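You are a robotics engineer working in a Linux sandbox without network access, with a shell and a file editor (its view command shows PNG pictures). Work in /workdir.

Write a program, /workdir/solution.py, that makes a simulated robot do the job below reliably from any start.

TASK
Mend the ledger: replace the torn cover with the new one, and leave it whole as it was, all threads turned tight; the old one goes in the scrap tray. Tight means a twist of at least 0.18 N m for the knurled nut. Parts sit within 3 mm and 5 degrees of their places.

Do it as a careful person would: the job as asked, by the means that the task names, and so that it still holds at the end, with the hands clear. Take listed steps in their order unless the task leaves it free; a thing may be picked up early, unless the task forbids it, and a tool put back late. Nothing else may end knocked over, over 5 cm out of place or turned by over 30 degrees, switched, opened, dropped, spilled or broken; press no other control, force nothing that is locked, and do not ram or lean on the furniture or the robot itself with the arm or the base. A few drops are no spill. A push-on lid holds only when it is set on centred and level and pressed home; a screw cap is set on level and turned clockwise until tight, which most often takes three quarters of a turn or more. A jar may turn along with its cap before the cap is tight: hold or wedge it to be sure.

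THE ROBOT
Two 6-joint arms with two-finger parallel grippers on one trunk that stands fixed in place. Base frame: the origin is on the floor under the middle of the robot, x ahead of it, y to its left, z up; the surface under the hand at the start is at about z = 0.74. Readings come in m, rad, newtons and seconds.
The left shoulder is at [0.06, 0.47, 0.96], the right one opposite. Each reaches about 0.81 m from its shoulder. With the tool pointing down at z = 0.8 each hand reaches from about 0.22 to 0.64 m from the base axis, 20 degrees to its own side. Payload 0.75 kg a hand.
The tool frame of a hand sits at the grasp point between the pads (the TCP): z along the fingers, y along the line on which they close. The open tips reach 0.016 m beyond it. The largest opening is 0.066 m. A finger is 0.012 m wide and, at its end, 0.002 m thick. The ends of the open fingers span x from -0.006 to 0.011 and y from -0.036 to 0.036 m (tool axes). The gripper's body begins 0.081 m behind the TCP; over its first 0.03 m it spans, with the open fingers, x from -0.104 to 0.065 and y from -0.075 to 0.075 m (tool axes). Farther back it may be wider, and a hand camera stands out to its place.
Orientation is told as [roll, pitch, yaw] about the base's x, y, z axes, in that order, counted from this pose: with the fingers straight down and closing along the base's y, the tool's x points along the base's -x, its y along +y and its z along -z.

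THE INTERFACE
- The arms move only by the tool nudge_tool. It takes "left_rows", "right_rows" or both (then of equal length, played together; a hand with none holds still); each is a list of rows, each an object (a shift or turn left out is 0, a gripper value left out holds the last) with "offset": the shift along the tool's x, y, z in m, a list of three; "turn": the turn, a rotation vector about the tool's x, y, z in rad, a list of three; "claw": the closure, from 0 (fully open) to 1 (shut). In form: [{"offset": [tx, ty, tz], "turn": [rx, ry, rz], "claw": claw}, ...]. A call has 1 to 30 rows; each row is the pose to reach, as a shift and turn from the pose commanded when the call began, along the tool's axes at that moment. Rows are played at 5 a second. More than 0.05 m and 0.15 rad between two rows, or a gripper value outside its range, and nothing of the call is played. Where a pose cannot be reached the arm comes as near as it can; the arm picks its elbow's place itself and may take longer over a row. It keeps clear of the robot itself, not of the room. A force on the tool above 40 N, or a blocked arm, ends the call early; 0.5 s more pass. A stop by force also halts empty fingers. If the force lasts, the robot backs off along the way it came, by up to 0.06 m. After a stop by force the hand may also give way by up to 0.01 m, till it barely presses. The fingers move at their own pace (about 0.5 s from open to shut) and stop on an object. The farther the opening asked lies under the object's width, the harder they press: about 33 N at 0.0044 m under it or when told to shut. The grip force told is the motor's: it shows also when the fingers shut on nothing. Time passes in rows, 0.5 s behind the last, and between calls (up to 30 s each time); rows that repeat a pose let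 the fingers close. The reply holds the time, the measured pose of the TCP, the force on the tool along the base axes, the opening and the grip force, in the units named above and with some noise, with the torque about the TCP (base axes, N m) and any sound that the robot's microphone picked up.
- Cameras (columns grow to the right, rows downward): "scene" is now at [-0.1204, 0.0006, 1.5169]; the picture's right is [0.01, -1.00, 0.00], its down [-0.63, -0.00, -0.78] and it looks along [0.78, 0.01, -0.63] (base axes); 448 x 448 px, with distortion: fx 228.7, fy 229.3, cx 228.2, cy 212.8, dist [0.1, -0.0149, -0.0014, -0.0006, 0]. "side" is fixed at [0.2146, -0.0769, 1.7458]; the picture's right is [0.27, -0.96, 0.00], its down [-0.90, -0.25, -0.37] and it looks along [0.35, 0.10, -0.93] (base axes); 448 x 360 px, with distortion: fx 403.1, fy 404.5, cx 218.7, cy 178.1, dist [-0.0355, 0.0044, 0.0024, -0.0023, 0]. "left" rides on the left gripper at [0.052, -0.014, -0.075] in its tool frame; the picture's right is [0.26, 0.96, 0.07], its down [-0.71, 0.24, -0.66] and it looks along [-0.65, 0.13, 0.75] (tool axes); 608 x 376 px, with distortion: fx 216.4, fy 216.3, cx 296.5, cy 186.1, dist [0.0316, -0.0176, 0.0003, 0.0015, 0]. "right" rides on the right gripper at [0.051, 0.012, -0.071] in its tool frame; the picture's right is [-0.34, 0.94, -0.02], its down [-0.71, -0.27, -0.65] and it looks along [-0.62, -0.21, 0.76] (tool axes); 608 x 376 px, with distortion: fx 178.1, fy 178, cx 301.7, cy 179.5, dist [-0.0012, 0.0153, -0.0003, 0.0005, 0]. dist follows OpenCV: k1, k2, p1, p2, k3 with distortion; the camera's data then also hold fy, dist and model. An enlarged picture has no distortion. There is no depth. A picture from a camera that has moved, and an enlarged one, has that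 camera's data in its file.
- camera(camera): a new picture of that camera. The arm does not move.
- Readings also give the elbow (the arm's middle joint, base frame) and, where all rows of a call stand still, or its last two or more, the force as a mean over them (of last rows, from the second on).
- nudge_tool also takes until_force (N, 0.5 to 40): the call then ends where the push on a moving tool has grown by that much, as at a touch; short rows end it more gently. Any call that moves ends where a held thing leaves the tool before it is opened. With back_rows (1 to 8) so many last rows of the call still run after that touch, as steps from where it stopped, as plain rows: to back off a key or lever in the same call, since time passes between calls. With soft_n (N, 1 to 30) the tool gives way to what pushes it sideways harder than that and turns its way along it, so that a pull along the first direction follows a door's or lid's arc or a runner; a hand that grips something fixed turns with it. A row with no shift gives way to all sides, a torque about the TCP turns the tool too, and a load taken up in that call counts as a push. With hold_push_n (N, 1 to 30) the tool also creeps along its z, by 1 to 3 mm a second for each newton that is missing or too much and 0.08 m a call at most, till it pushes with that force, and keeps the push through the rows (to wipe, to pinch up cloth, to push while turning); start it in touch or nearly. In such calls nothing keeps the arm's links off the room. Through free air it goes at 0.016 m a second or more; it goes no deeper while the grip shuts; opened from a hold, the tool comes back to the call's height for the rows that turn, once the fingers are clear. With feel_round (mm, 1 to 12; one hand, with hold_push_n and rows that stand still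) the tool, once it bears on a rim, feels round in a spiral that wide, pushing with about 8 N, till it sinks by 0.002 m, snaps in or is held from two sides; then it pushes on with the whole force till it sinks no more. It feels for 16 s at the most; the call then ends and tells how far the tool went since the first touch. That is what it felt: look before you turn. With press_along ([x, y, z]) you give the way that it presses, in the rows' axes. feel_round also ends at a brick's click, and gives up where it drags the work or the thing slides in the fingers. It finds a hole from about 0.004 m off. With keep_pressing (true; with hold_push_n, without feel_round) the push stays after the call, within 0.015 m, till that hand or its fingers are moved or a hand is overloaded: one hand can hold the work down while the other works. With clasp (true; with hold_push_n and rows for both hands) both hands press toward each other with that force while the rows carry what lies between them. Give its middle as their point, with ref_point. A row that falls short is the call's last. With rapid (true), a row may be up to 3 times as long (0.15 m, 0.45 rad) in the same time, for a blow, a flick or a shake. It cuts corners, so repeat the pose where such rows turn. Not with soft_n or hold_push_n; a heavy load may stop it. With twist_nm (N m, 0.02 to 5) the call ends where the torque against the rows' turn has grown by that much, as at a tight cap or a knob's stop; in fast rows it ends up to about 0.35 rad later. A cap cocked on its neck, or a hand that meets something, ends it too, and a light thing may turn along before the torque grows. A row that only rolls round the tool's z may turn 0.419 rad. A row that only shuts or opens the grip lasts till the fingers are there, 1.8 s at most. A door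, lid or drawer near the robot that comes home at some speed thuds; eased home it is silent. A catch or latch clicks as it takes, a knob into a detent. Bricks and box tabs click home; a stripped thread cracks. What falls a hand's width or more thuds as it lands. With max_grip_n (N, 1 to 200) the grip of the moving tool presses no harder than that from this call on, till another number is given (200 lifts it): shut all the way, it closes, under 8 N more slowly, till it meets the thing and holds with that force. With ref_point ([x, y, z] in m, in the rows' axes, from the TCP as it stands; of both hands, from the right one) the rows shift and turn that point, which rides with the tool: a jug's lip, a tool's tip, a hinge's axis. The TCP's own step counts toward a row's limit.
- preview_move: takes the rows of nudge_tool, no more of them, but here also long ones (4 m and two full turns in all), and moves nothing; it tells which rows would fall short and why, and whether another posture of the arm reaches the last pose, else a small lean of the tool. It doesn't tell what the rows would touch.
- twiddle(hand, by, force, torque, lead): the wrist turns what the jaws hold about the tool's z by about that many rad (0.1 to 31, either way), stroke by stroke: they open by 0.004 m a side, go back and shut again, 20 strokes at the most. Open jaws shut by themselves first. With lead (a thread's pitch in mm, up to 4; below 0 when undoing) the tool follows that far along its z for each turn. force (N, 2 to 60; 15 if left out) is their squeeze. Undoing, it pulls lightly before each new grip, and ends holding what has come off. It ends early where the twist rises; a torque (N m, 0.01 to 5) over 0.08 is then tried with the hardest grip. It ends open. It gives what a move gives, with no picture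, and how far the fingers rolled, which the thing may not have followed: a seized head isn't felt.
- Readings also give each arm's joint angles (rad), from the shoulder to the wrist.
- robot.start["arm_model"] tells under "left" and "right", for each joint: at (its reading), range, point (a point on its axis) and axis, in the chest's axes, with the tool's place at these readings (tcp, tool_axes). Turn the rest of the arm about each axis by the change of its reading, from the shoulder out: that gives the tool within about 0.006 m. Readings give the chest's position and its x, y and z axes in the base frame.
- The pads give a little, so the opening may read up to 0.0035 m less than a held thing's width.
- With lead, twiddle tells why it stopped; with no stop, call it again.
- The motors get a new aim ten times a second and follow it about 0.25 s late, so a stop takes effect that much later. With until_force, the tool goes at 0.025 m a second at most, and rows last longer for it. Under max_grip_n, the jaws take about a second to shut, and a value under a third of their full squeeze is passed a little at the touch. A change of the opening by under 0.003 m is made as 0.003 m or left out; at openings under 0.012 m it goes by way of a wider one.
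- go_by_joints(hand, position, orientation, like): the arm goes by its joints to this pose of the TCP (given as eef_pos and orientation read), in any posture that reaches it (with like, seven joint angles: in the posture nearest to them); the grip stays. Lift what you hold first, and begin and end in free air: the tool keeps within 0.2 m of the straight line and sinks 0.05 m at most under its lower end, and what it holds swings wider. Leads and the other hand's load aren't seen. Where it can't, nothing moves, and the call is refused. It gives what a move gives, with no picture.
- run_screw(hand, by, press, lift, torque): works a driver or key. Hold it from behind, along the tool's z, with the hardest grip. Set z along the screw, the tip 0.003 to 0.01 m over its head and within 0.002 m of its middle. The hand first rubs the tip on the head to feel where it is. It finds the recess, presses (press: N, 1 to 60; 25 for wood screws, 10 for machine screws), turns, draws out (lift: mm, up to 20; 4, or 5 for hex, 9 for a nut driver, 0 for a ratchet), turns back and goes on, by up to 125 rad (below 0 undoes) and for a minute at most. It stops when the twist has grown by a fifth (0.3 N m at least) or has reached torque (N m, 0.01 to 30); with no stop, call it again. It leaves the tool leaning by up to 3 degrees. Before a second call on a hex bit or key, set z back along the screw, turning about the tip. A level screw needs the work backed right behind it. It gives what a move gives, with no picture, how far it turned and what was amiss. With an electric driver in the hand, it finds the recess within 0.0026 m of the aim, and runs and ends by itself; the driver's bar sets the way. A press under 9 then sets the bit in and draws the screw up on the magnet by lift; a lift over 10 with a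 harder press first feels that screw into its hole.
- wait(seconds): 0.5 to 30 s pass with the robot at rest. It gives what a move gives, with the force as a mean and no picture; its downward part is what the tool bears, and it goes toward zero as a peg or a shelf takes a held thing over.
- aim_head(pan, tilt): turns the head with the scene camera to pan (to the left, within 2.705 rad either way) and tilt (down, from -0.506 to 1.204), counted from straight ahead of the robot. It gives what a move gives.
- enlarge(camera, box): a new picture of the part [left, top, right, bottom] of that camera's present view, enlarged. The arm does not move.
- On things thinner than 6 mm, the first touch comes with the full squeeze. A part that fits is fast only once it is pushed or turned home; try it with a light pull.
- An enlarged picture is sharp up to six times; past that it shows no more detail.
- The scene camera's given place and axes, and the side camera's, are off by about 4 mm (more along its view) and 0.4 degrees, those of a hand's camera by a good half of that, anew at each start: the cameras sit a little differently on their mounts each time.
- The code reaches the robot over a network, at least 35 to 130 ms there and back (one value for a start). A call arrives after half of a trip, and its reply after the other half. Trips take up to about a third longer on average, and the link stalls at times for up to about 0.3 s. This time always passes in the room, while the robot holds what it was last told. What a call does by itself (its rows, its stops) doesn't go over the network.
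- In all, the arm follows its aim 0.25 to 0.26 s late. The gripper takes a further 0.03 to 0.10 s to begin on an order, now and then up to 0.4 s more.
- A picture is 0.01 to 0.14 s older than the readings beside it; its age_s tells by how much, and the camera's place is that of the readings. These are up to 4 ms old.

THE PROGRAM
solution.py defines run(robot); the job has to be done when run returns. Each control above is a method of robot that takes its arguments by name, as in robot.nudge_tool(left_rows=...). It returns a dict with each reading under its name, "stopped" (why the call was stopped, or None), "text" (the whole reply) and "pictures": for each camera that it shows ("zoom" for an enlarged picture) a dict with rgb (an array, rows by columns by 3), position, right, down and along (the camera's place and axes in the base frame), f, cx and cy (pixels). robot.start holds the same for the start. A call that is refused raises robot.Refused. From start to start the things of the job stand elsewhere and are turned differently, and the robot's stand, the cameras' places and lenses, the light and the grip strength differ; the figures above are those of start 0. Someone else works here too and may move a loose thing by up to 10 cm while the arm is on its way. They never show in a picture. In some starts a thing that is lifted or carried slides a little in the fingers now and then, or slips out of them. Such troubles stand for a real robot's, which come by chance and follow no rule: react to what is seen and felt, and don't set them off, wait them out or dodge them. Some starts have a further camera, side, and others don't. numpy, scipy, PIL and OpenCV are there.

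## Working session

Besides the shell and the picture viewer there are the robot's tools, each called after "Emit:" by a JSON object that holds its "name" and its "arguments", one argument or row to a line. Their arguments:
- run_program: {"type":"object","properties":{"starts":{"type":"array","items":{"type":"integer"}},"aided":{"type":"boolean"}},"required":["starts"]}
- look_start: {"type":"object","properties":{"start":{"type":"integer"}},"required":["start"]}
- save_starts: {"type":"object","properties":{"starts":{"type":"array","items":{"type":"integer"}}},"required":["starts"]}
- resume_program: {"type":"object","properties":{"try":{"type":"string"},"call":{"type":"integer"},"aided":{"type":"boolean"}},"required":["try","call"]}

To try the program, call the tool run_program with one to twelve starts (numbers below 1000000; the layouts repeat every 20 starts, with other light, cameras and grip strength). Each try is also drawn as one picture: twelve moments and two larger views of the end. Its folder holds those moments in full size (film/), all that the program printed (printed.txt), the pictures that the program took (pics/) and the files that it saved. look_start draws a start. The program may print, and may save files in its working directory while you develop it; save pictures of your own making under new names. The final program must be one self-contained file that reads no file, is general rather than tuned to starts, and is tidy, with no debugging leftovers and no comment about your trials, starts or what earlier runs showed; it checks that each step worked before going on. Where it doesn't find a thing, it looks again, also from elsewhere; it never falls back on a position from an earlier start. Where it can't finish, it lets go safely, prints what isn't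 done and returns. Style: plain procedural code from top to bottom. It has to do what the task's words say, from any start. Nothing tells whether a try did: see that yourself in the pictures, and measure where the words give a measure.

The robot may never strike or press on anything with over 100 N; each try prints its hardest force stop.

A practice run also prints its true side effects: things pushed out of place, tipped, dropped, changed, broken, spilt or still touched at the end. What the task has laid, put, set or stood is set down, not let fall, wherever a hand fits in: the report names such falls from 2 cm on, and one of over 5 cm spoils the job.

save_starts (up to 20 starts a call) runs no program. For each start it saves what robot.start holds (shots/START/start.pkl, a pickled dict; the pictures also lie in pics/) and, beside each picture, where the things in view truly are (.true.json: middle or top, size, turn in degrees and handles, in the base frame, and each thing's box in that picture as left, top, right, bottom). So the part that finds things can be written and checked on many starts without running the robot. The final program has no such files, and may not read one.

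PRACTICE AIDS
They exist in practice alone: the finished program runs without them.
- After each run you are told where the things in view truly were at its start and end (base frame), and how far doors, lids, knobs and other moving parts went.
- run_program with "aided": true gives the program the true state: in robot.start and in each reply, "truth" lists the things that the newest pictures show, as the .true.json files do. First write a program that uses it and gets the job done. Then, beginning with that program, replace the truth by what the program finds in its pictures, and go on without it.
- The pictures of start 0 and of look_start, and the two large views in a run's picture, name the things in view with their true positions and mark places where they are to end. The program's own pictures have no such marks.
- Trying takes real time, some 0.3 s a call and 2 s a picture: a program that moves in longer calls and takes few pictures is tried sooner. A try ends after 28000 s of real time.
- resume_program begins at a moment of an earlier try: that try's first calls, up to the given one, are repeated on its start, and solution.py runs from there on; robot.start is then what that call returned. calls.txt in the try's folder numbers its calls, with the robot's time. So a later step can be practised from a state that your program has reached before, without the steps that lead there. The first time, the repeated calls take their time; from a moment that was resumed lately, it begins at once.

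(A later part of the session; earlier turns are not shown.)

View /workdir/pics/m_side0.png

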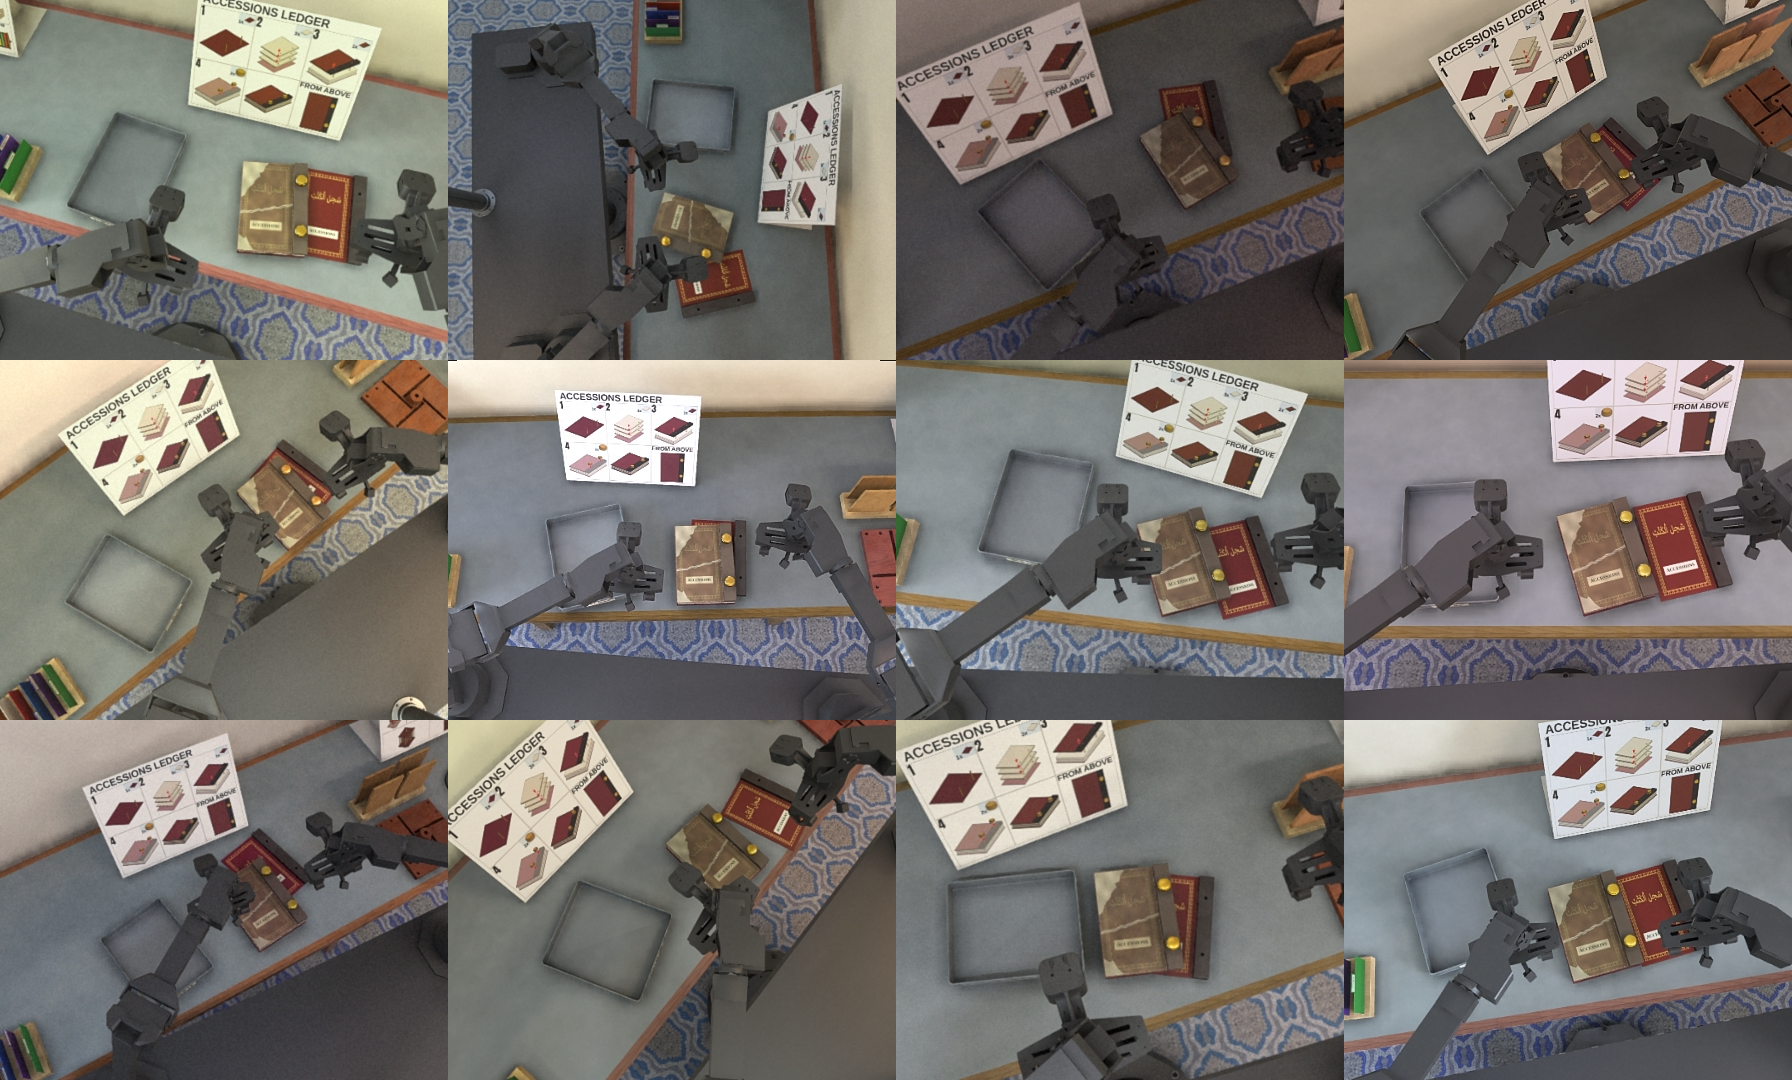

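View /workdir/pics/m_scene0.png

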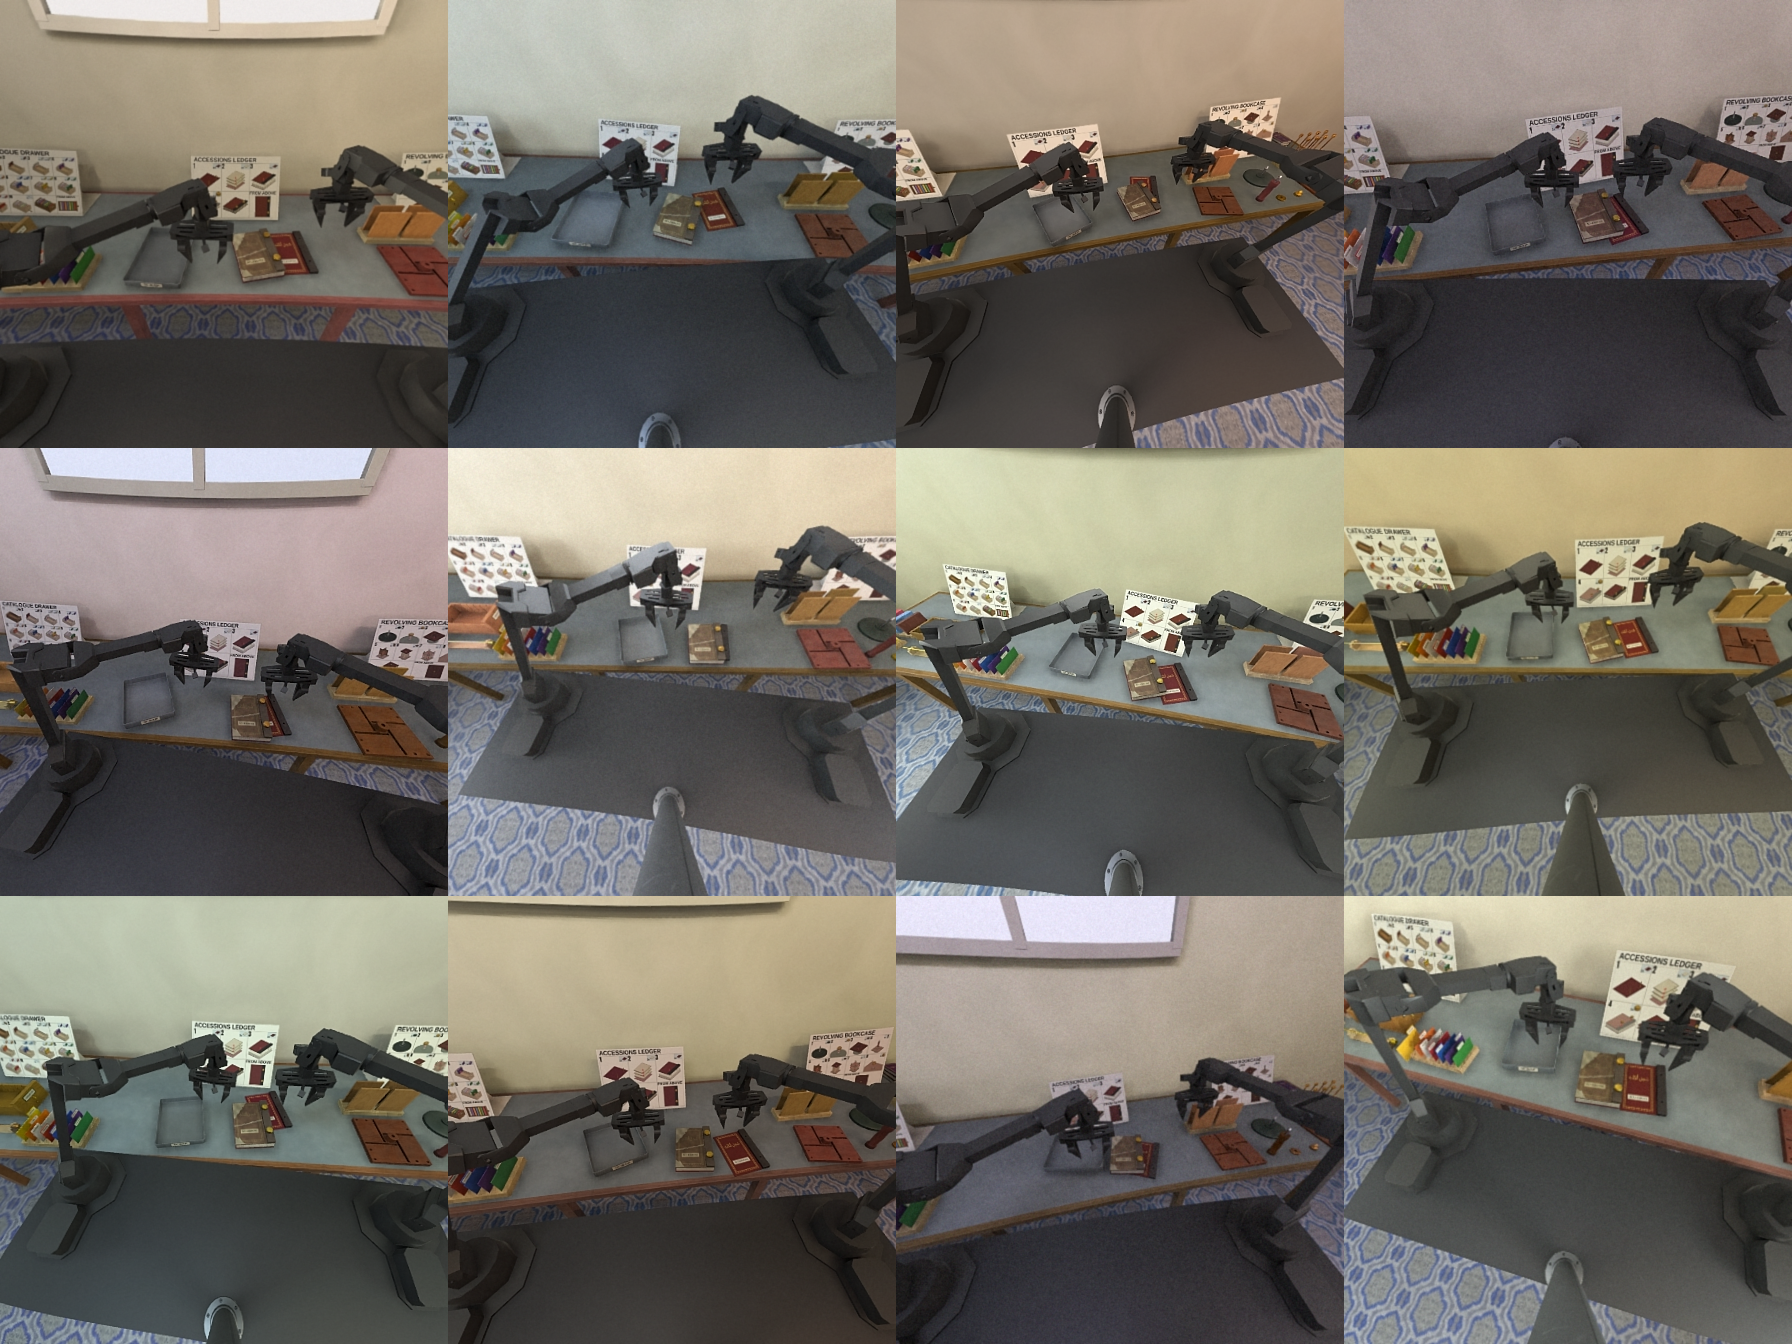

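```bash
cd /workdir && cat > solution.py <<'EOF'
import numpy as np
from scipy.spatial.transform import Rotation as Rot
def run(robot):
    print([m for m in dir(robot) if not m.startswith('_')])
    r=robot.enlarge(camera='scene',box=[186,150,286,225])
    print(r['text']); print({k:v for k,v in r['pictures']['zoom'].items() if k!='rgb'}, r['pictures']['zoom']['rgb'].shape)
    r=robot.enlarge(camera='side',box=[230,150,375,275])
    r=robot.enlarge(camera='scene',box=[225,215,325,295])
    # right hand over the spine
    rows=[{'offset':[-0.12*i/8,0.06*i/8,0.19*i/8]} for i in range(1,9)]
    r=robot.nudge_tool(right_rows=rows)
    print(r['text']); print(r.keys(), r['pictures'].keys())
    print(r.get('truth'))
    r=robot.camera(camera='right')
    print(r['text']); print(r.keys())
    print(r.get('truth'))
    r=robot.enlarge(camera='right',box=[150,0,450,250])
    print(r['text']); print({k:v for k,v in r['pictures']['zoom'].items() if k!='rgb'}, r['pictures']['zoom']['rgb'].shape)
    r=robot.preview_move(right_rows=[{'offset':[0,0.5,0]}])
    print(r)
EOF
```

```text
(no output)
```

Emit:
{"name": "run_program", "arguments": {
  "starts": [0],
  "aided": true
}}

```text
start 0: the program ran to its end; ended at 3 s after 7 calls; force stops 0; side effects: none; picture: runs/002_start0/film.png
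truly, at the start (base frame, m): back board middle [0.547, -0.125, 0.772], turned -79.0 degrees; page section middle [0.547, -0.127, 0.751], turned -79.0 degrees; page section middle [0.547, -0.127, 0.76], turned -79.0 degrees; page section middle [0.547, -0.126, 0.77], turned -79.0 degrees; new cover middle [0.577, -0.276, 0.748], turned -85.0 degrees; knurled nut middle [0.495, -0.201, 0.801], turned -79.0 degrees; knurled nut middle [0.623, -0.177, 0.802], turned -144.0 degrees; torn cover middle [0.547, -0.125, 0.783], turned -79.0 degrees; scrap tray top [0.544, 0.266, 0.743], turned -95.0 degrees
truly, at the end (base frame, m): back board middle [0.547, -0.125, 0.772], turned -79.0 degrees; page section middle [0.547, -0.127, 0.751], turned -79.0 degrees; page section middle [0.547, -0.127, 0.76], turned -79.0 degrees; page section middle [0.547, -0.126, 0.77], turned -79.0 degrees; new cover middle [0.577, -0.276, 0.748], turned -85.0 degrees; knurled nut middle [0.495, -0.201, 0.801], turned -79.0 degrees; knurled nut middle [0.623, -0.177, 0.802], turned -144.0 degrees; torn cover middle [0.547, -0.125, 0.783], turned -79.0 degrees; scrap tray top [0.544, 0.266, 0.743], turned -95.0 degrees; leaflet middle [0.893, -0.041, 0.879], turned -90.0 degrees
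, 'size': [0.028, 0.028, 0.016], 'yaw': -144.0, 'tilt': 1, 'foot_top_z': [0.793, 0.81]}, {'name': 'torn cover', 'centre': [0.547, -0.125, 0.783], 'size': [0.168, 0.237, 0.017], 'yaw': -79.0, 'tilt': 1, 'foot_top_z': [0.772, 0.794]}, {'name': 'scrap tray', 'top': [0.544, 0.266, 0.743], 'size': [0.211, 0.292], 'yaw': -95.0}, {'name': 'leaflet', 'centre': [0.893, -0.041, 0.879], 'size': [0.442, 0.203, 0.279], 'yaw': -90.0, 'tilt': 0, 'foot_top_z': [0.74, 1.019]}]
1.52 times; it has an f, cx and cy of its own
{'position': array([ 0.4667, -0.2396,  0.9516]), 'right': array([ 0.339 ,  0.9408, -0.0056]), 'down': array([ 0.7285, -0.2587,  0.6343]), 'along': array([ 0.5953, -0.2191, -0.773 ]), 'f': 271.6, 'cx': 306.7, 'cy': 269.9, 'age_s': 0.035} (378, 608, 3)
{'stopped': None, 'text': 'right hand would fall short: row 1 (row 1: the arm is stretched; short by 0.348 m and 0.0 rad; no clear posture reaches the last pose from here)', 'right hand would fall short': 'row 1 (row 1: the arm is stretched; short by 0.348 m and 0.0 rad; no clear posture reaches the last pose from here)', 'truth': [{'name': 'back board', 'centre': [0.547, -0.125, 0.772], 'size': [0.168, 0.237, 0.059], 'yaw': -79.0, 'tilt': 1, 'foot_top_z': [0.74, 0.804]}, {'name': 'page section', 'centre': [0.547, -0.127, 0.751], 'size': [0.163, 0.228, 0.009], 'yaw': -79.0, 'tilt': 1, 'foot_top_z': [0.744, 0.758]}, {'name': 'page section', 'centre': [0.547, -0.127, 0.76], 'size': [0.163, 0.228, 0.009], 'yaw': -79.0, 'tilt': 1, 'foot_top_z': [0.753, 0.768]}, {'name': 'page section', 'centre': [0.547, -0.126, 0.77], 'size': [0.163, 0.228, 0.009], 'yaw': -79.0, 'tilt': 1, 'foot_top_z': [0.763, 0.777]}, {'name': 'new cover', 'centre': [0.577, -0.276, 0.748], 'size': [0.168, 0.237, 0.017], 'yaw': -85.0, 'tilt': 0, 'foot_top_z':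 [0.74, 0.757]}, {'name': 'knurled nut', 'centre': [0.495, -0.201, 0.801], 'size': [0.028, 0.028, 0.016], 'yaw': -79.0, 'tilt': 1, 'foot_top_z': [0.793, 0.809]}, {'name': 'knurled nut', 'centre': [0.623, -0.177, 0.802], 'size': [0.028, 0.028, 0.016], 'yaw': -144.0, 'tilt': 1, 'foot_top_z': [0.793, 0.81]}, {'name': 'torn cover', 'centre': [0.547, -0.125, 0.783], 'size': [0.168, 0.237, 0.017], 'yaw': -79.0, 'tilt': 1, 'foot_top_z': [0.772, 0.794]}, {'name': 'scrap tray', 'top': [0.544, 0.266, 0.743], 'size': [0.211, 0.292], 'yaw': -95.0}, {'name': 'leaflet', 'centre': [0.893, -0.041, 0.879], 'size': [0.442, 0.203, 0.279], 'yaw': -90.0, 'tilt': 0, 'foot_top_z': [0.74, 1.019]}], 'pictures': {}}
```

```bash
cd /workdir && ls -R runs/002_start0; cut -c1-400 runs/002_start0/printed.txt; cat runs/002_start0/calls.txt | cut -c1-200
```

```text
runs/002_start0:
calls.txt
film
film.png
pics
printed.txt
solution.py

runs/002_start0/film:
00_0s.png
01_0s.png
02_0s.png
03_0s.png
04_0s.png
05_0s.png
06_3s.png
07_3s.png
08_3s.png
09_3s.png
10_3s.png
11_3s.png

runs/002_start0/pics:
000_left.json
000_left.png
000_right.json
000_right.png
000_scene.json
000_scene.png
000_side.json
000_side.png
001_zoom.json
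001_zoom.png
002_zoom.json
002_zoom.png
003_zoom.json
003_zoom.png
005_right.json
005_right.png
006_zoom.json
006_zoom.png
['Refused', 'start']
4.50 times; it has an f, cx and cy of its own
{'position': array([-1.2040e-01,  6.0000e-04,  1.5169e+00]), 'right': array([ 0.0066, -1.    ,  0.    ]), 'down': array([-0.6302, -0.0042, -0.7764]), 'along': array([ 0.7764,  0.0051, -0.6302]), 'f': 1029.5, 'cx': 189.1, 'cy': 336.4, 'age_s': 0.044} (448, 448, 3)
t: 2.4
left_eef_pos: [0.2837, 0.0536, 1.0468]
left_orientation: [0.018, 0.012, -0.005]
left_ft_force: [3.1, -7.3, 3.7]
left_moment: [0.14, 0.0, 0.04]
left_gripper_width: 0.0659
left_grasp_force: 0.1
left_joint angles: [1.077, 0.431, 0.0, 1.011, 0.003, 1.723, 1.07]
left_elbow: [0.1451, 0.3119, 1.2078]
right_eef_pos: [0.5153, -0.2515, 0.8808]
right_orientation: [-0.012, 0.026, 0.002]
right_ft_force: [-10.4, -6.7, -1.0]
right_moment: [-0.05, 0.12, 0.11]
right_gripper_width: 0.0659
right_grasp_force: 0.0
right_joint angles: [0.447, 0.627, 0.0, 1.241, 0.0, 1.304, 0.445]
right_elbow: [0.262, -0.3729, 1.1682]
right joints allow a turn about the tool's z of: [2.618, -3.491]
chest position: [0.0001, -0.0001, 0.96]
chest axes: [[1.0, 0.0, 0.0], [0.0, 1.0, 0.0], [0.0, 0.0, 1.0]]
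head pan, tilt: [0.007, 0.682]
dict_keys(['stopped', 'text', 't', 'left_eef_pos', 'left_orientation', 'left_ft_force', 'left_moment', 'left_gripper_width', 'left_grasp_force', 'left_joint angles', 'left_elbow', 'right_eef_pos', 'right_orientation', 'right_ft_force', 'right_moment', 'right_gripper_width', 'right_grasp_force', 'right_joint angles', 'right_elbow', "right joints allow a turn about the tool's z of", 'chest position'
[{'name': 'back board', 'centre': [0.547, -0.125, 0.772], 'size': [0.168, 0.237, 0.059], 'yaw': -79.0, 'tilt': 1, 'foot_top_z': [0.74, 0.804]}, {'name': 'page section', 'centre': [0.547, -0.127, 0.751], 'size': [0.163, 0.228, 0.009], 'yaw': -79.0, 'tilt': 1, 'foot_top_z': [0.744, 0.758]}, {'name': 'page section', 'centre': [0.547, -0.127, 0.76], 'size': [0.163, 0.228, 0.009], 'yaw': -79.0, 'tilt':
taken
dict_keys(['stopped', 'text', 'taken', 'truth', 'pictures'])
[{'name': 'back board', 'centre': [0.547, -0.125, 0.772], 'size': [0.168, 0.237, 0.059], 'yaw': -79.0, 'tilt': 1, 'foot_top_z': [0.74, 0.804]}, {'name': 'page section', 'centre': [0.547, -0.127, 0.751], 'size': [0.163, 0.228, 0.009], 'yaw': -79.0, 'tilt': 1, 'foot_top_z': [0.744, 0.758]}, {'name': 'page section', 'centre': [0.547, -0.127, 0.76], 'size': [0.163, 0.228, 0.009], 'yaw': -79.0, 'tilt':
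1.52 times; it has an f, cx and cy of its own
{'position': array([ 0.4667, -0.2396,  0.9516]), 'right': array([ 0.339 ,  0.9408, -0.0056]), 'down': array([ 0.7285, -0.2587,  0.6343]), 'along': array([ 0.5953, -0.2191, -0.773 ]), 'f': 271.6, 'cx': 306.7, 'cy': 269.9, 'age_s': 0.035} (378, 608, 3)
{'stopped': None, 'text': 'right hand would fall short: row 1 (row 1: the arm is stretched; short by 0.348 m and 0.0 rad; no clear posture reaches the last pose from here)', 'right hand would fall short': 'row 1 (row 1: the arm is stretched; short by 0.348 m and 0.0 rad; no clear posture reaches the last pose from here)', 'truth': [{'name': 'back board', 'centre': [0.547, -0.125, 0.772], 'size': [
1 0.1 s enlarge
2 0.1 s enlarge
3 0.2 s enlarge
4 2.4 s nudge_tool
5 2.5 s camera
6 2.5 s enlarge
7 2.6 s preview_move
```

```bash
cd /workdir && cat > mont.py <<'EOF'
import sys
from PIL import Image
out=sys.argv[1]; cols=int(sys.argv[2]); sc=float(sys.argv[3]); fs=sys.argv[4:]
ims=[Image.open(f).convert('RGB') for f in fs]
ims=[i.resize((int(i.width*sc),int(i.height*sc)),Image.LANCZOS) for i in ims]
w=max(i.width for i in ims);h=max(i.height for i in ims)
M=Image.new('RGB',(w*cols,h*((len(ims)+cols-1)//cols)))
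for k,i in enumerate(ims): M.paste(i,((k%cols)*w,(k//cols)*h))
M.save(out)
EOF
python3 mont.py pics/a.png 3 1.1 runs/002_start0/pics/00[1-6]*.png
```

```text
(no output)
```

View /workdir/pics/a.png

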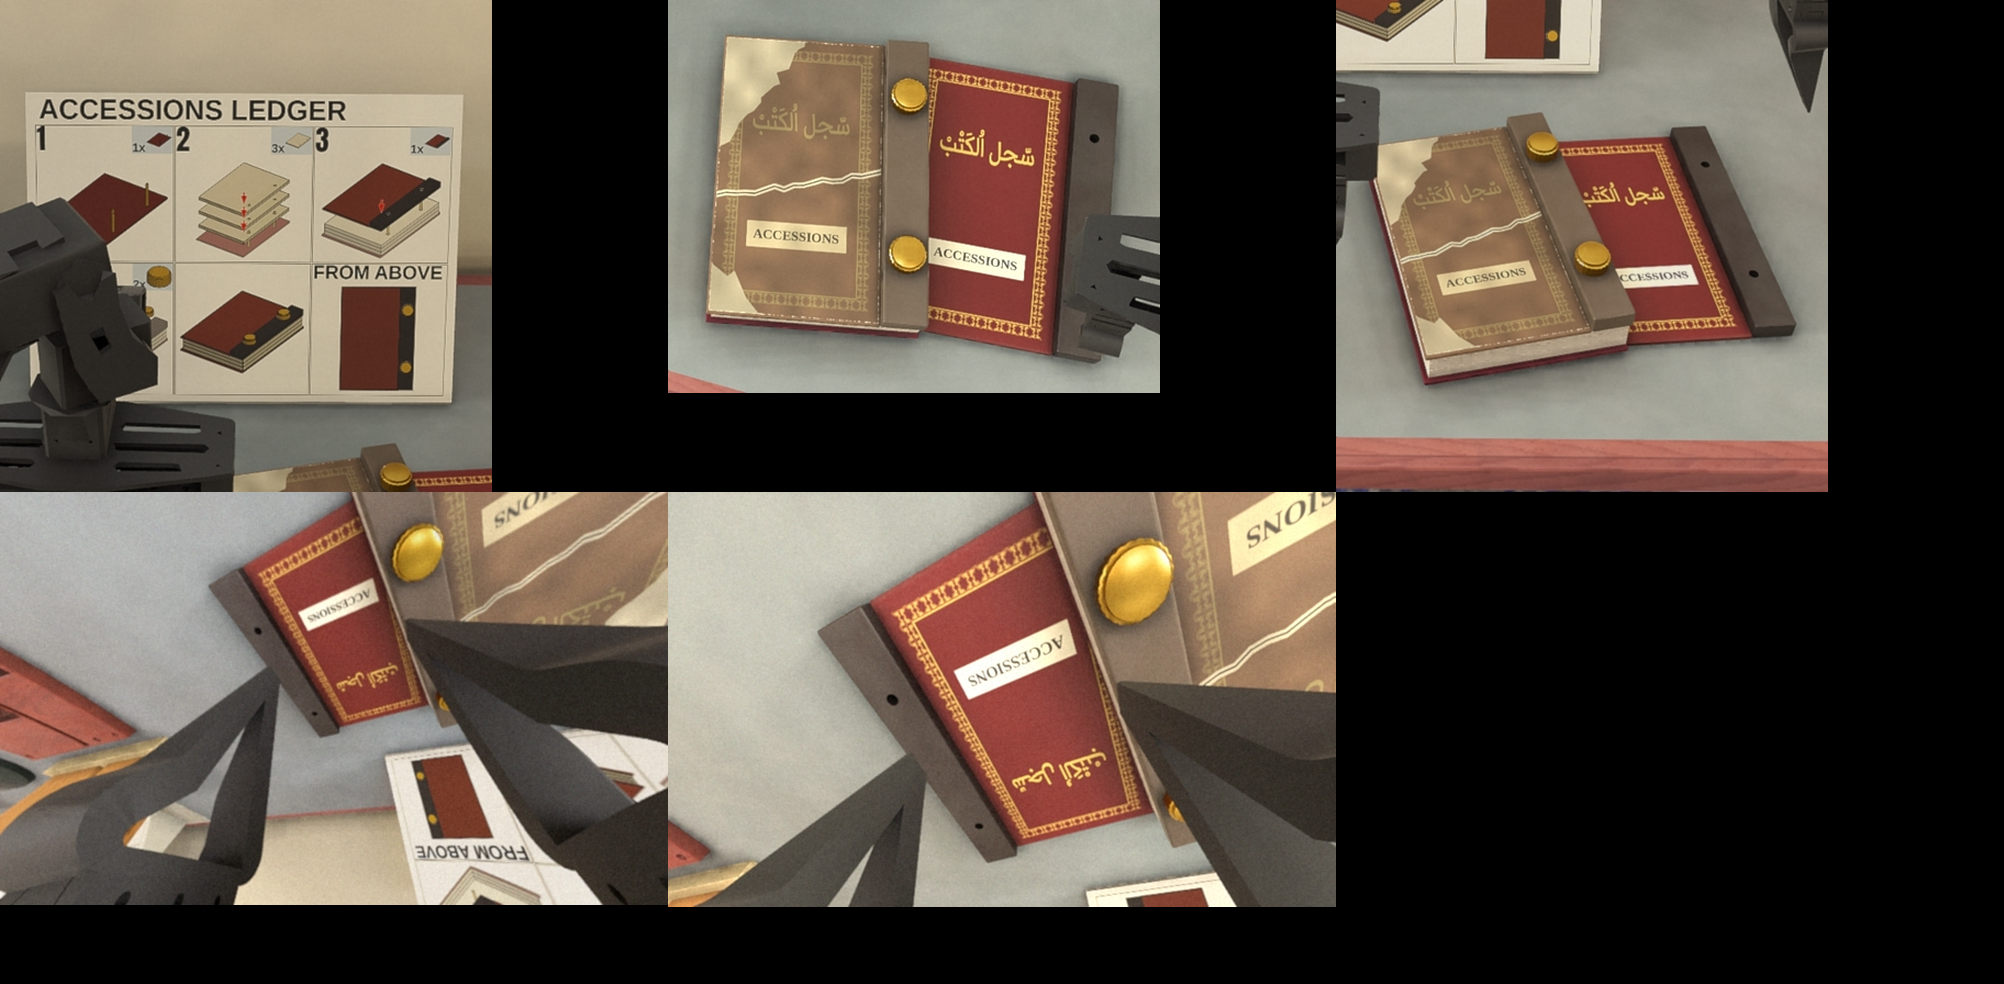

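View /workdir/runs/002_start0/film.png

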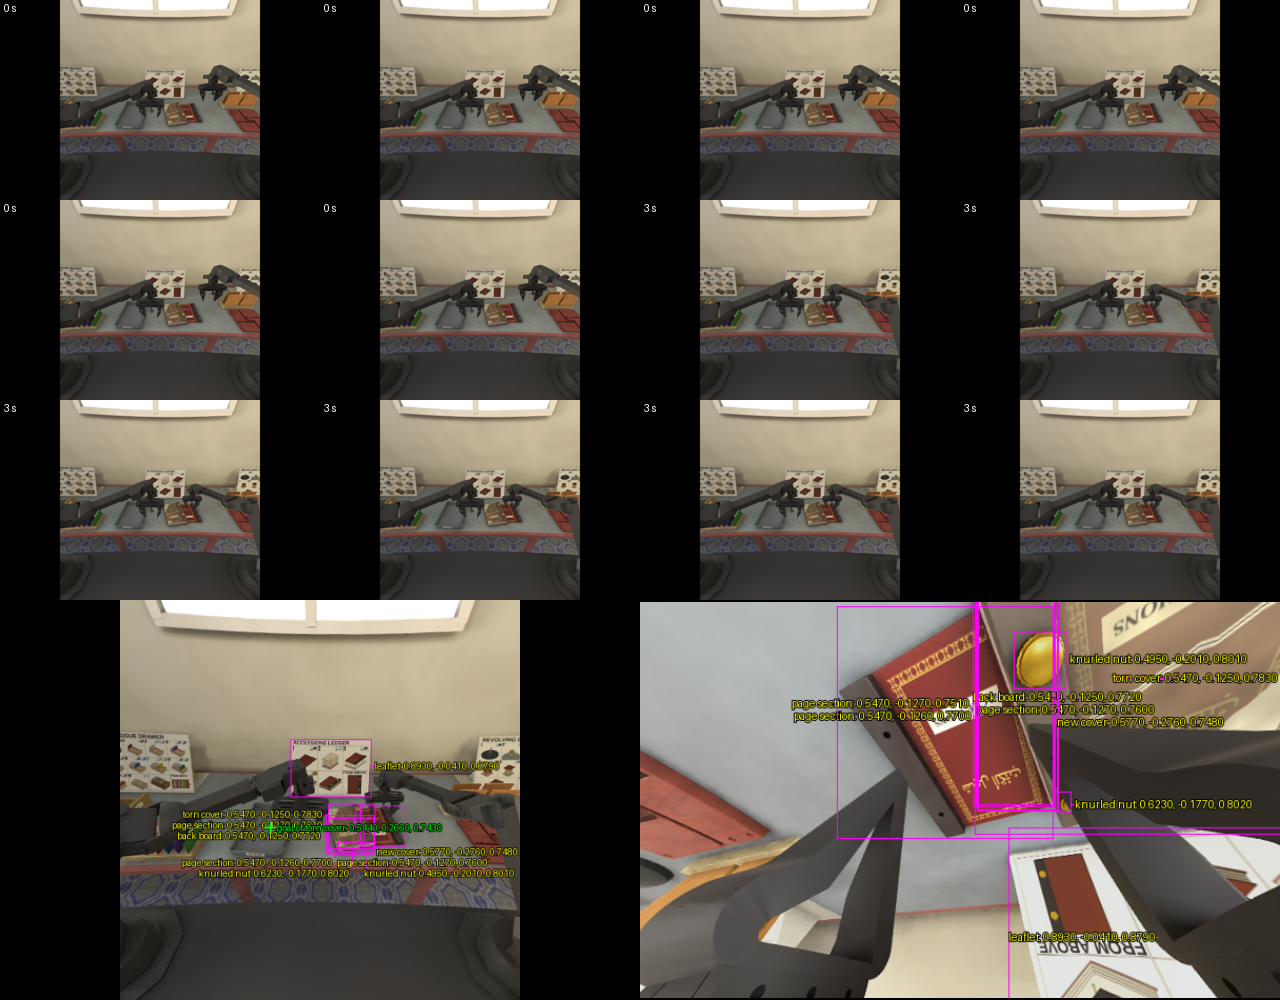

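Emit:
{"name": "save_starts", "arguments": {
  "starts": [20,21,22,23,24,25,40,43,100,103,1000,1003,5000,50003,123456,999999]
}}

```text
shots/20: start.pkl, pics/000_scene.true.json, pics/000_right.true.json, pics/000_left.true.json, pics/000_side.true.json
shots/21: start.pkl, pics/000_scene.true.json, pics/000_right.true.json, pics/000_left.true.json, pics/000_side.true.json
shots/22: start.pkl, pics/000_scene.true.json, pics/000_right.true.json, pics/000_left.true.json, pics/000_side.true.json
shots/23: start.pkl, pics/000_scene.true.json, pics/000_right.true.json, pics/000_left.true.json, pics/000_side.true.json
shots/24: start.pkl, pics/000_scene.true.json, pics/000_right.true.json, pics/000_left.true.json, pics/000_side.true.json
shots/25: start.pkl, pics/000_scene.true.json, pics/000_right.true.json, pics/000_left.true.json, pics/000_side.true.json
shots/40: start.pkl, pics/000_scene.true.json, pics/000_right.true.json, pics/000_left.true.json, pics/000_side.true.json
shots/43: start.pkl, pics/000_scene.true.json, pics/000_right.true.json, pics/000_left.true.json, pics/000_side.true.json
shots/100: start.pkl, pics/000_scene.true.json, pics/000_right.true.json, pics/000_left.true.json, pics/000_side.true.json
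shots/103: start.pkl, pics/000_scene.true.json, pics/000_right.true.json, pics/000_left.true.json, pics/000_side.true.json
shots/1000: start.pkl, pics/000_scene.true.json, pics/000_right.true.json, pics/000_left.true.json, pics/000_side.true.json
shots/1003: start.pkl, pics/000_scene.true.json, pics/000_right.true.json, pics/000_left.true.json, pics/000_side.true.json
shots/5000: start.pkl, pics/000_scene.true.json, pics/000_right.true.json, pics/000_left.true.json, pics/000_side.true.json
shots/50003: start.pkl, pics/000_scene.true.json, pics/000_right.true.json, pics/000_left.true.json, pics/000_side.true.json
shots/123456: start.pkl, pics/000_scene.true.json, pics/000_right.true.json, pics/000_left.true.json, pics/000_side.true.json
shots/999999: start.pkl, pics/000_scene.true.json, pics/000_right.true.json, pics/000_left.true.json, pics/000_side.true.json
```

```bash
cd /workdir && cat > lay.py <<'EOF'
import pickle,json,glob,os,sys
import numpy as np
def things(s):
    seen={}
    for c in ['scene','side','left','right']:
        try: t=json.load(open(f'shots/{s}/pics/000_{c}.true.json'))
        except: continue
        for th in t['things']:
            k=(th['name'],tuple(th.get('centre',th.get('top'))))
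            seen[k]=th
    return list(seen.values())
if __name__=='__main__':
  for s in sorted(map(int,os.listdir('shots')),key=lambda s:(s%20,s)):
    if s%20 not in (0,1,2,3,4,5,16,19): continue
    d=pickle.load(open(f'shots/{s}/start.pkl','rb'))
    o=f'{s} {"side" in d["pictures"]} '
    for th in things(s):
        if th['name'] in('new cover','torn cover') or 'top' in th: o+=f" {th['name'][:4]} {th.get('centre',th.get('top'))} {th['size'][1]} {th['yaw']}"
    print(o)
EOF
python3 lay.py
python3 - <<'EOF'
import pickle,numpy as np,os
from scipy.spatial.transform import Rotation as Rot
np.set_printoptions(precision=3,suppress=True,linewidth=200)
for s in range(20):
    d=pickle.load(open(f'/workdir/shots/{s}/start.pkl','rb'))
    o=''
    for h in ('right','left'):
        R=Rot.from_euler('xyz',d[h+'_orientation']).as_matrix()@np.diag([-1,1,-1.])
        p=d['pictures'][h]
        o+=f"{R.T@(p['position']-d[h+'_eef_pos'])} {(R.T@p['along']).round(2)} {(R.T@p['right']).round(2)} {p['f']:.0f} {p['rgb'].shape[:2]}|"
    print(s,o)
EOF
```

```text
0 True  new  [0.577, -0.276, 0.748] 0.237 -85.0 torn [0.547, -0.125, 0.783] 0.237 -79.0 scra [0.544, 0.266, 0.743] 0.292 -95.0
20 True  new  [0.577, -0.276, 0.748] 0.237 -85.0 torn [0.547, -0.125, 0.783] 0.237 -79.0 scra [0.544, 0.266, 0.743] 0.292 -95.0
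40 True  new  [0.577, -0.276, 0.748] 0.237 -85.0 torn [0.547, -0.125, 0.783] 0.237 -79.0 scra [0.544, 0.266, 0.743] 0.292 -95.0
100 True  new  [0.577, -0.276, 0.748] 0.237 -85.0 torn [0.547, -0.125, 0.783] 0.237 -79.0 scra [0.544, 0.266, 0.743] 0.292 -95.0
1000 True  new  [0.577, -0.276, 0.748] 0.237 -85.0 torn [0.547, -0.124, 0.783] 0.237 -79.0 scra [0.544, 0.266, 0.743] 0.292 -95.0
5000 True  new  [0.577, -0.276, 0.748] 0.237 -85.0 torn [0.547, -0.125, 0.783] 0.237 -79.0 scra [0.544, 0.266, 0.743] 0.292 -95.0
1 True  new  [0.499, -0.337, 0.757] 0.241 -84.0 torn [0.448, -0.148, 0.793] 0.241 -113.0 scra [0.491, 0.244, 0.752] 0.289 -102.0
21 True  new  [0.499, -0.337, 0.757] 0.241 -84.0 torn [0.448, -0.148, 0.793] 0.241 -113.0 scra [0.491, 0.244, 0.752] 0.289 -102.0
2 True  new  [0.616, -0.31, 0.755] 0.229 -102.0 torn [0.519, -0.246, 0.79] 0.229 -79.0 scra [0.484, 0.165, 0.751] 0.268 -66.0
22 True  new  [0.616, -0.31, 0.755] 0.229 -102.0 torn [0.519, -0.246, 0.79] 0.229 -79.0 scra [0.484, 0.165, 0.751] 0.268 -66.0
3 True  new  [0.497, -0.22, 0.749] 0.237 -69.0 torn [0.493, -0.123, 0.786] 0.237 -76.0 scra [0.462, 0.215, 0.745] 0.255 -71.0
23 True  new  [0.497, -0.22, 0.749] 0.237 -69.0 torn [0.493, -0.123, 0.786] 0.237 -76.0 scra [0.462, 0.215, 0.745] 0.255 -71.0
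43 True  new  [0.497, -0.22, 0.749] 0.237 -69.0 torn [0.493, -0.123, 0.786] 0.237 -76.0 scra [0.462, 0.215, 0.745] 0.255 -71.0
103 True  new  [0.497, -0.22, 0.749] 0.237 -69.0 torn [0.493, -0.123, 0.786] 0.237 -76.0 scra [0.462, 0.215, 0.745] 0.255 -71.0
1003 True  new  [0.497, -0.22, 0.749] 0.237 -69.0 torn [0.493, -0.123, 0.786] 0.237 -76.0 scra [0.462, 0.215, 0.745] 0.255 -71.0
50003 True  new  [0.497, -0.22, 0.749] 0.237 -69.0 torn [0.493, -0.123, 0.786] 0.237 -76.0 scra [0.462, 0.215, 0.745] 0.255 -71.0
4 True  new  [0.452, -0.14, 0.751] 0.222 -73.0 torn [0.414, -0.066, 0.786] 0.222 -82.0 scra [0.434, 0.426, 0.748] 0.272 -62.0
24 True  new  [0.452, -0.14, 0.751] 0.222 -73.0 torn [0.414, -0.066, 0.786] 0.222 -82.0 scra [0.434, 0.426, 0.748] 0.272 -62.0
5 True  new  [0.495, -0.151, 0.74] 0.232 -89.0 torn [0.462, -0.11, 0.776] 0.232 -84.0 scra [0.462, 0.22, 0.736] 0.276 -72.0
25 True  new  [0.495, -0.151, 0.74] 0.232 -89.0 torn [0.462, -0.11, 0.776] 0.232 -84.0 scra [0.462, 0.22, 0.736] 0.276 -72.0
16 True  new  [0.456, -0.226, 0.754] 0.239 -84.0 torn [0.449, -0.043, 0.789] 0.239 -105.0 scra [0.449, 0.289, 0.75] 0.26 -98.0
123456 True  new  [0.456, -0.226, 0.754] 0.239 -84.0 torn [0.449, -0.043, 0.789] 0.239 -105.0 scra [0.449, 0.289, 0.75] 0.26 -98.0
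19 True  new  [0.58, -0.249, 0.752] 0.224 -83.0 torn [0.423, 0.062, 0.783] 0.224 -93.0 scra [0.481, 0.324, 0.748] 0.268 -84.0
999999 True  new  [0.58, -0.249, 0.752] 0.224 -83.0 torn [0.423, 0.062, 0.783] 0.224 -93.0 scra [0.481, 0.324, 0.748] 0.268 -84.0
0 [ 0.051  0.011 -0.07 ] [-0.62 -0.21  0.76] [-0.34  0.94 -0.02] 178 (376, 608)|[ 0.052 -0.013 -0.076] [-0.65  0.13  0.75] [0.26 0.96 0.07] 216 (376, 608)|
1 [ 0.051  0.014 -0.074] [-0.6  -0.09  0.79] [-0.17  0.98 -0.02] 213 (376, 608)|[ 0.055 -0.011 -0.072] [-0.53  0.21  0.82] [ 0.29  0.96 -0.06] 225 (376, 608)|
2 [ 0.053  0.015 -0.07 ] [-0.56 -0.08  0.82] [-0.3   0.95 -0.11] 233 (376, 608)|[ 0.048 -0.011 -0.073] [-0.53  0.21  0.82] [ 0.35  0.94 -0.01] 176 (376, 608)|
3 [ 0.048  0.012 -0.073] [-0.54 -0.21  0.81] [-0.23  0.97  0.1 ] 187 (376, 608)|[ 0.047 -0.013 -0.07 ] [-0.63  0.2   0.75] [ 0.23  0.97 -0.07] 207 (376, 608)|
4 [ 0.048  0.013 -0.071] [-0.64 -0.11  0.76] [-0.29  0.95 -0.1 ] 152 (376, 608)|[ 0.055 -0.015 -0.076] [-0.56  0.16  0.81] [ 0.21  0.98 -0.05] 205 (376, 608)|
5 [ 0.049  0.005 -0.07 ] [-0.63 -0.22  0.75] [-0.3   0.95  0.03] 172 (376, 608)|[ 0.047 -0.018 -0.07 ] [-0.62  0.22  0.76] [ 0.33  0.94 -0.  ] 185 (376, 608)|
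6 [ 0.047  0.011 -0.073] [-0.59 -0.12  0.8 ] [-0.2   0.98  0.  ] 193 (376, 608)|[ 0.05  -0.008 -0.073] [-0.62  0.12  0.77] [0.29 0.95 0.09] 185 (376, 608)|
7 [ 0.054  0.01  -0.073] [-0.63 -0.16  0.76] [-0.27  0.96 -0.03] 232 (376, 608)|[ 0.055 -0.011 -0.075] [-0.58  0.2   0.79] [ 0.33  0.95 -0.  ] 190 (376, 608)|
8 [ 0.051  0.017 -0.069] [-0.58 -0.17  0.8 ] [-0.34  0.94 -0.04] 178 (376, 608)|[ 0.049 -0.014 -0.072] [-0.53  0.08  0.85] [0.24 0.97 0.05] 182 (376, 608)|
9 [ 0.05   0.012 -0.074] [-0.58 -0.2   0.79] [-0.22  0.97  0.08] 205 (376, 608)|[ 0.044 -0.009 -0.07 ] [-0.53  0.17  0.83] [ 0.27  0.96 -0.02] 186 (376, 608)|
10 [ 0.054  0.008 -0.071] [-0.55 -0.12  0.83] [-0.26  0.96 -0.03] 198 (376, 608)|[ 0.047 -0.017 -0.07 ] [-0.6   0.19  0.77] [0.33 0.95 0.02] 198 (376, 608)|
11 [ 0.053  0.016 -0.073] [-0.55 -0.2   0.81] [-0.29  0.96  0.04] 235 (376, 608)|[ 0.05  -0.008 -0.072] [-0.57  0.09  0.81] [0.23 0.97 0.05] 172 (376, 608)|
12 [ 0.05   0.009 -0.069] [-0.57 -0.08  0.81] [-0.21  0.98 -0.05] 191 (376, 608)|[ 0.055 -0.01  -0.074] [-0.59  0.15  0.79] [ 0.22  0.98 -0.02] 168 (376, 608)|
13 [ 0.052  0.008 -0.073] [-0.54 -0.17  0.82] [-0.34  0.94 -0.03] 203 (376, 608)|[ 0.049 -0.01  -0.071] [-0.55  0.16  0.82] [ 0.18  0.98 -0.07] 189 (376, 608)|
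14 [ 0.049  0.014 -0.07 ] [-0.58 -0.11  0.81] [-0.17  0.98  0.01] 176 (376, 608)|[ 0.056 -0.009 -0.076] [-0.58  0.09  0.81] [0.24 0.97 0.06] 180 (376, 608)|
15 [ 0.054  0.018 -0.074] [-0.53 -0.19  0.82] [-0.27  0.96  0.05] 209 (376, 608)|[ 0.051 -0.019 -0.07 ] [-0.52  0.17  0.84] [ 0.28  0.96 -0.02] 202 (376, 608)|
16 [ 0.047  0.012 -0.069] [-0.62 -0.23  0.75] [-0.26  0.96  0.08] 233 (376, 608)|[ 0.055 -0.009 -0.075] [-0.6   0.14  0.79] [0.26 0.96 0.03] 168 (376, 608)|
17 [ 0.051  0.009 -0.073] [-0.55 -0.12  0.83] [-0.22  0.97 -0.01] 150 (376, 608)|[ 0.048 -0.015 -0.074] [-0.53  0.16  0.83] [0.31 0.95 0.01] 161 (376, 608)|
18 [ 0.052  0.012 -0.071] [-0.56 -0.09  0.82] [-0.29  0.95 -0.09] 212 (376, 608)|[ 0.052 -0.011 -0.075] [-0.61  0.14  0.78] [0.29 0.96 0.06] 184 (376, 608)|
19 [ 0.048  0.008 -0.069] [-0.63 -0.19  0.75] [-0.22  0.97  0.07] 204 (376, 608)|[ 0.047 -0.018 -0.073] [-0.56  0.21  0.8 ] [ 0.22  0.97 -0.1 ] 226 (376, 608)|
```

```bash
cd /workdir && mkdir -p dev && cat > dev/base.py <<'EOF'
import numpy as np, cv2, pickle
from scipy.spatial.transform import Rotation as Rot
np.set_printoptions(precision=4,suppress=True,linewidth=200)
FLIP=np.diag([-1.,1.,-1.])
S={}
LOG=[]
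def rpy(o): return Rot.from_euler('xyz',o).as_matrix()@FLIP
def to_rpy(R): return Rot.from_matrix(R@FLIP).as_euler('xyz')
def rv(v): return Rot.from_rotvec(v).as_matrix()
def tov(R): return Rot.from_matrix(R).as_rotvec()
def init(robot):
    S['robot']=robot; S['r']=robot.start
    for h in('left','right'): S[h]=pose(h)
    LOG.clear(); LOG.append(('start',{},robot.start,None))
def call(name,**kw):
    r=getattr(S['robot'],name)(**kw)
    if 'left_eef_pos' in r: S['r']=r
    LOG.append((name,kw,r,{h:S[h] for h in('left','right')}))
    if r.get('stopped'): print('STOPPED',len(LOG)-1,name,r['stopped'])
    return r
def save(): pickle.dump(LOG,open('log.pkl','wb'))
def pose(h): return np.array(S['r'][h+'_eef_pos']),rpy(S['r'][h+'_orientation'])
def move(h,p=None,R=None,step=0.03,claw=None,hold=0,astep=0.13,**kw):
    p0,R0=S[h]
    p=p0 if p is None else np.array(p,float); R=R0 if R is None else R
    d=R0.T@(p-p0); w=tov(R0.T@R)
    n=int(min(30-hold,max(1,np.ceil(np.linalg.norm(d)/step),np.ceil(np.linalg.norm(w)/astep))))
    rows=[{'offset':(d*i/n).tolist(),'turn':(w*i/n).tolist()} for i in list(range(1,n+1))+[n]*hold]
    if claw is not None:
        for r in rows: r['claw']=claw
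    S[h]=(p,R)
    return call('nudge_tool',**{h+'_rows':rows},**kw)
def shift(h,d,**kw): return move(h,S[h][0]+np.array(d),**kw)
def goto(h,p,o):
    S[h]=(np.array(p,float),rpy(o))
    return call('go_by_joints',hand=h,position=[float(x) for x in p],orientation=[float(x) for x in o])
def project(c,P):
    P=np.atleast_2d(P)-c['position']
    x=P@c['right']/(P@c['along']); y=P@c['down']/(P@c['along'])
    if 'dist' in c:
        k1,k2,p1,p2,k3=c['dist']; r=x*x+y*y; g=1+k1*r+k2*r*r+k3*r**3
        x,y=x*g+2*p1*x*y+p2*(r+2*x*x),y*g+p1*(r+2*y*y)+2*p2*x*y
    return np.stack([c['f']*x+c['cx'],c.get('fy',c['f'])*y+c['cy']],1)
def cam(name): return call('camera',camera=name)['pictures'][name]
def zoom(name,c,P):
    uv=project(c,P); H,W=c['rgb'].shape[:2]
    box=[max(0,uv[:,0].min()),max(0,uv[:,1].min()),min(W,uv[:,0].max()),min(H,uv[:,1].max())]
    return call('enlarge',camera=name,box=[int(round(b)) for b in box])['pictures']['zoom']
def around(p,r): return np.array(p)+np.array([[r,r,0],[r,-r,0],[-r,r,0],[-r,-r,0]])
def truth(name,r=None): return [t for t in (r or LOG[-1][2])['truth'] if t['name']==name]
def show(h,tag=''):
    p,R=pose(h); r=S['r']
    print(len(LOG)-1,tag,'t',r['t'],'p',p,'err',((p-S[h][0])*1000).round(1),'rot',np.degrees(tov(R@S[h][1].T)).round(2),'F',r[h+'_ft_force'],'M',r[h+'_moment'],'w',r[h+'_gripper_width'],r[h+'_grasp_force'])
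EOF
cat > dev/e1.py <<'EOF'
def run(robot):
    init(robot)
    goto('left',[0.28,0.52,1.04],[0,0,0]); show('left')
    goto('right',[0.28,-0.52,1.04],[0,0,0]); show('right')
    r=call('aim_head',pan=0,tilt=0.9)
    print(r['pictures'].keys())
    c=cam('scene')
    T=LOG[-1][2]
    zoom('scene',c,around([0.52,-0.18,0.75],0.3))
    zoom('scene',c,around([0.5,0.28,0.75],0.28))
    for n in('torn cover','new cover'):
        zoom('scene',c,around(truth(n,T)[0]['centre'],0.15))
    zoom('scene',c,around([t for t in truth('scrap tray',T) if 'top' in t][0]['top'],0.19))
    save()
EOF
cat dev/base.py dev/e1.py > solution.py
```

```text
(no output)
```

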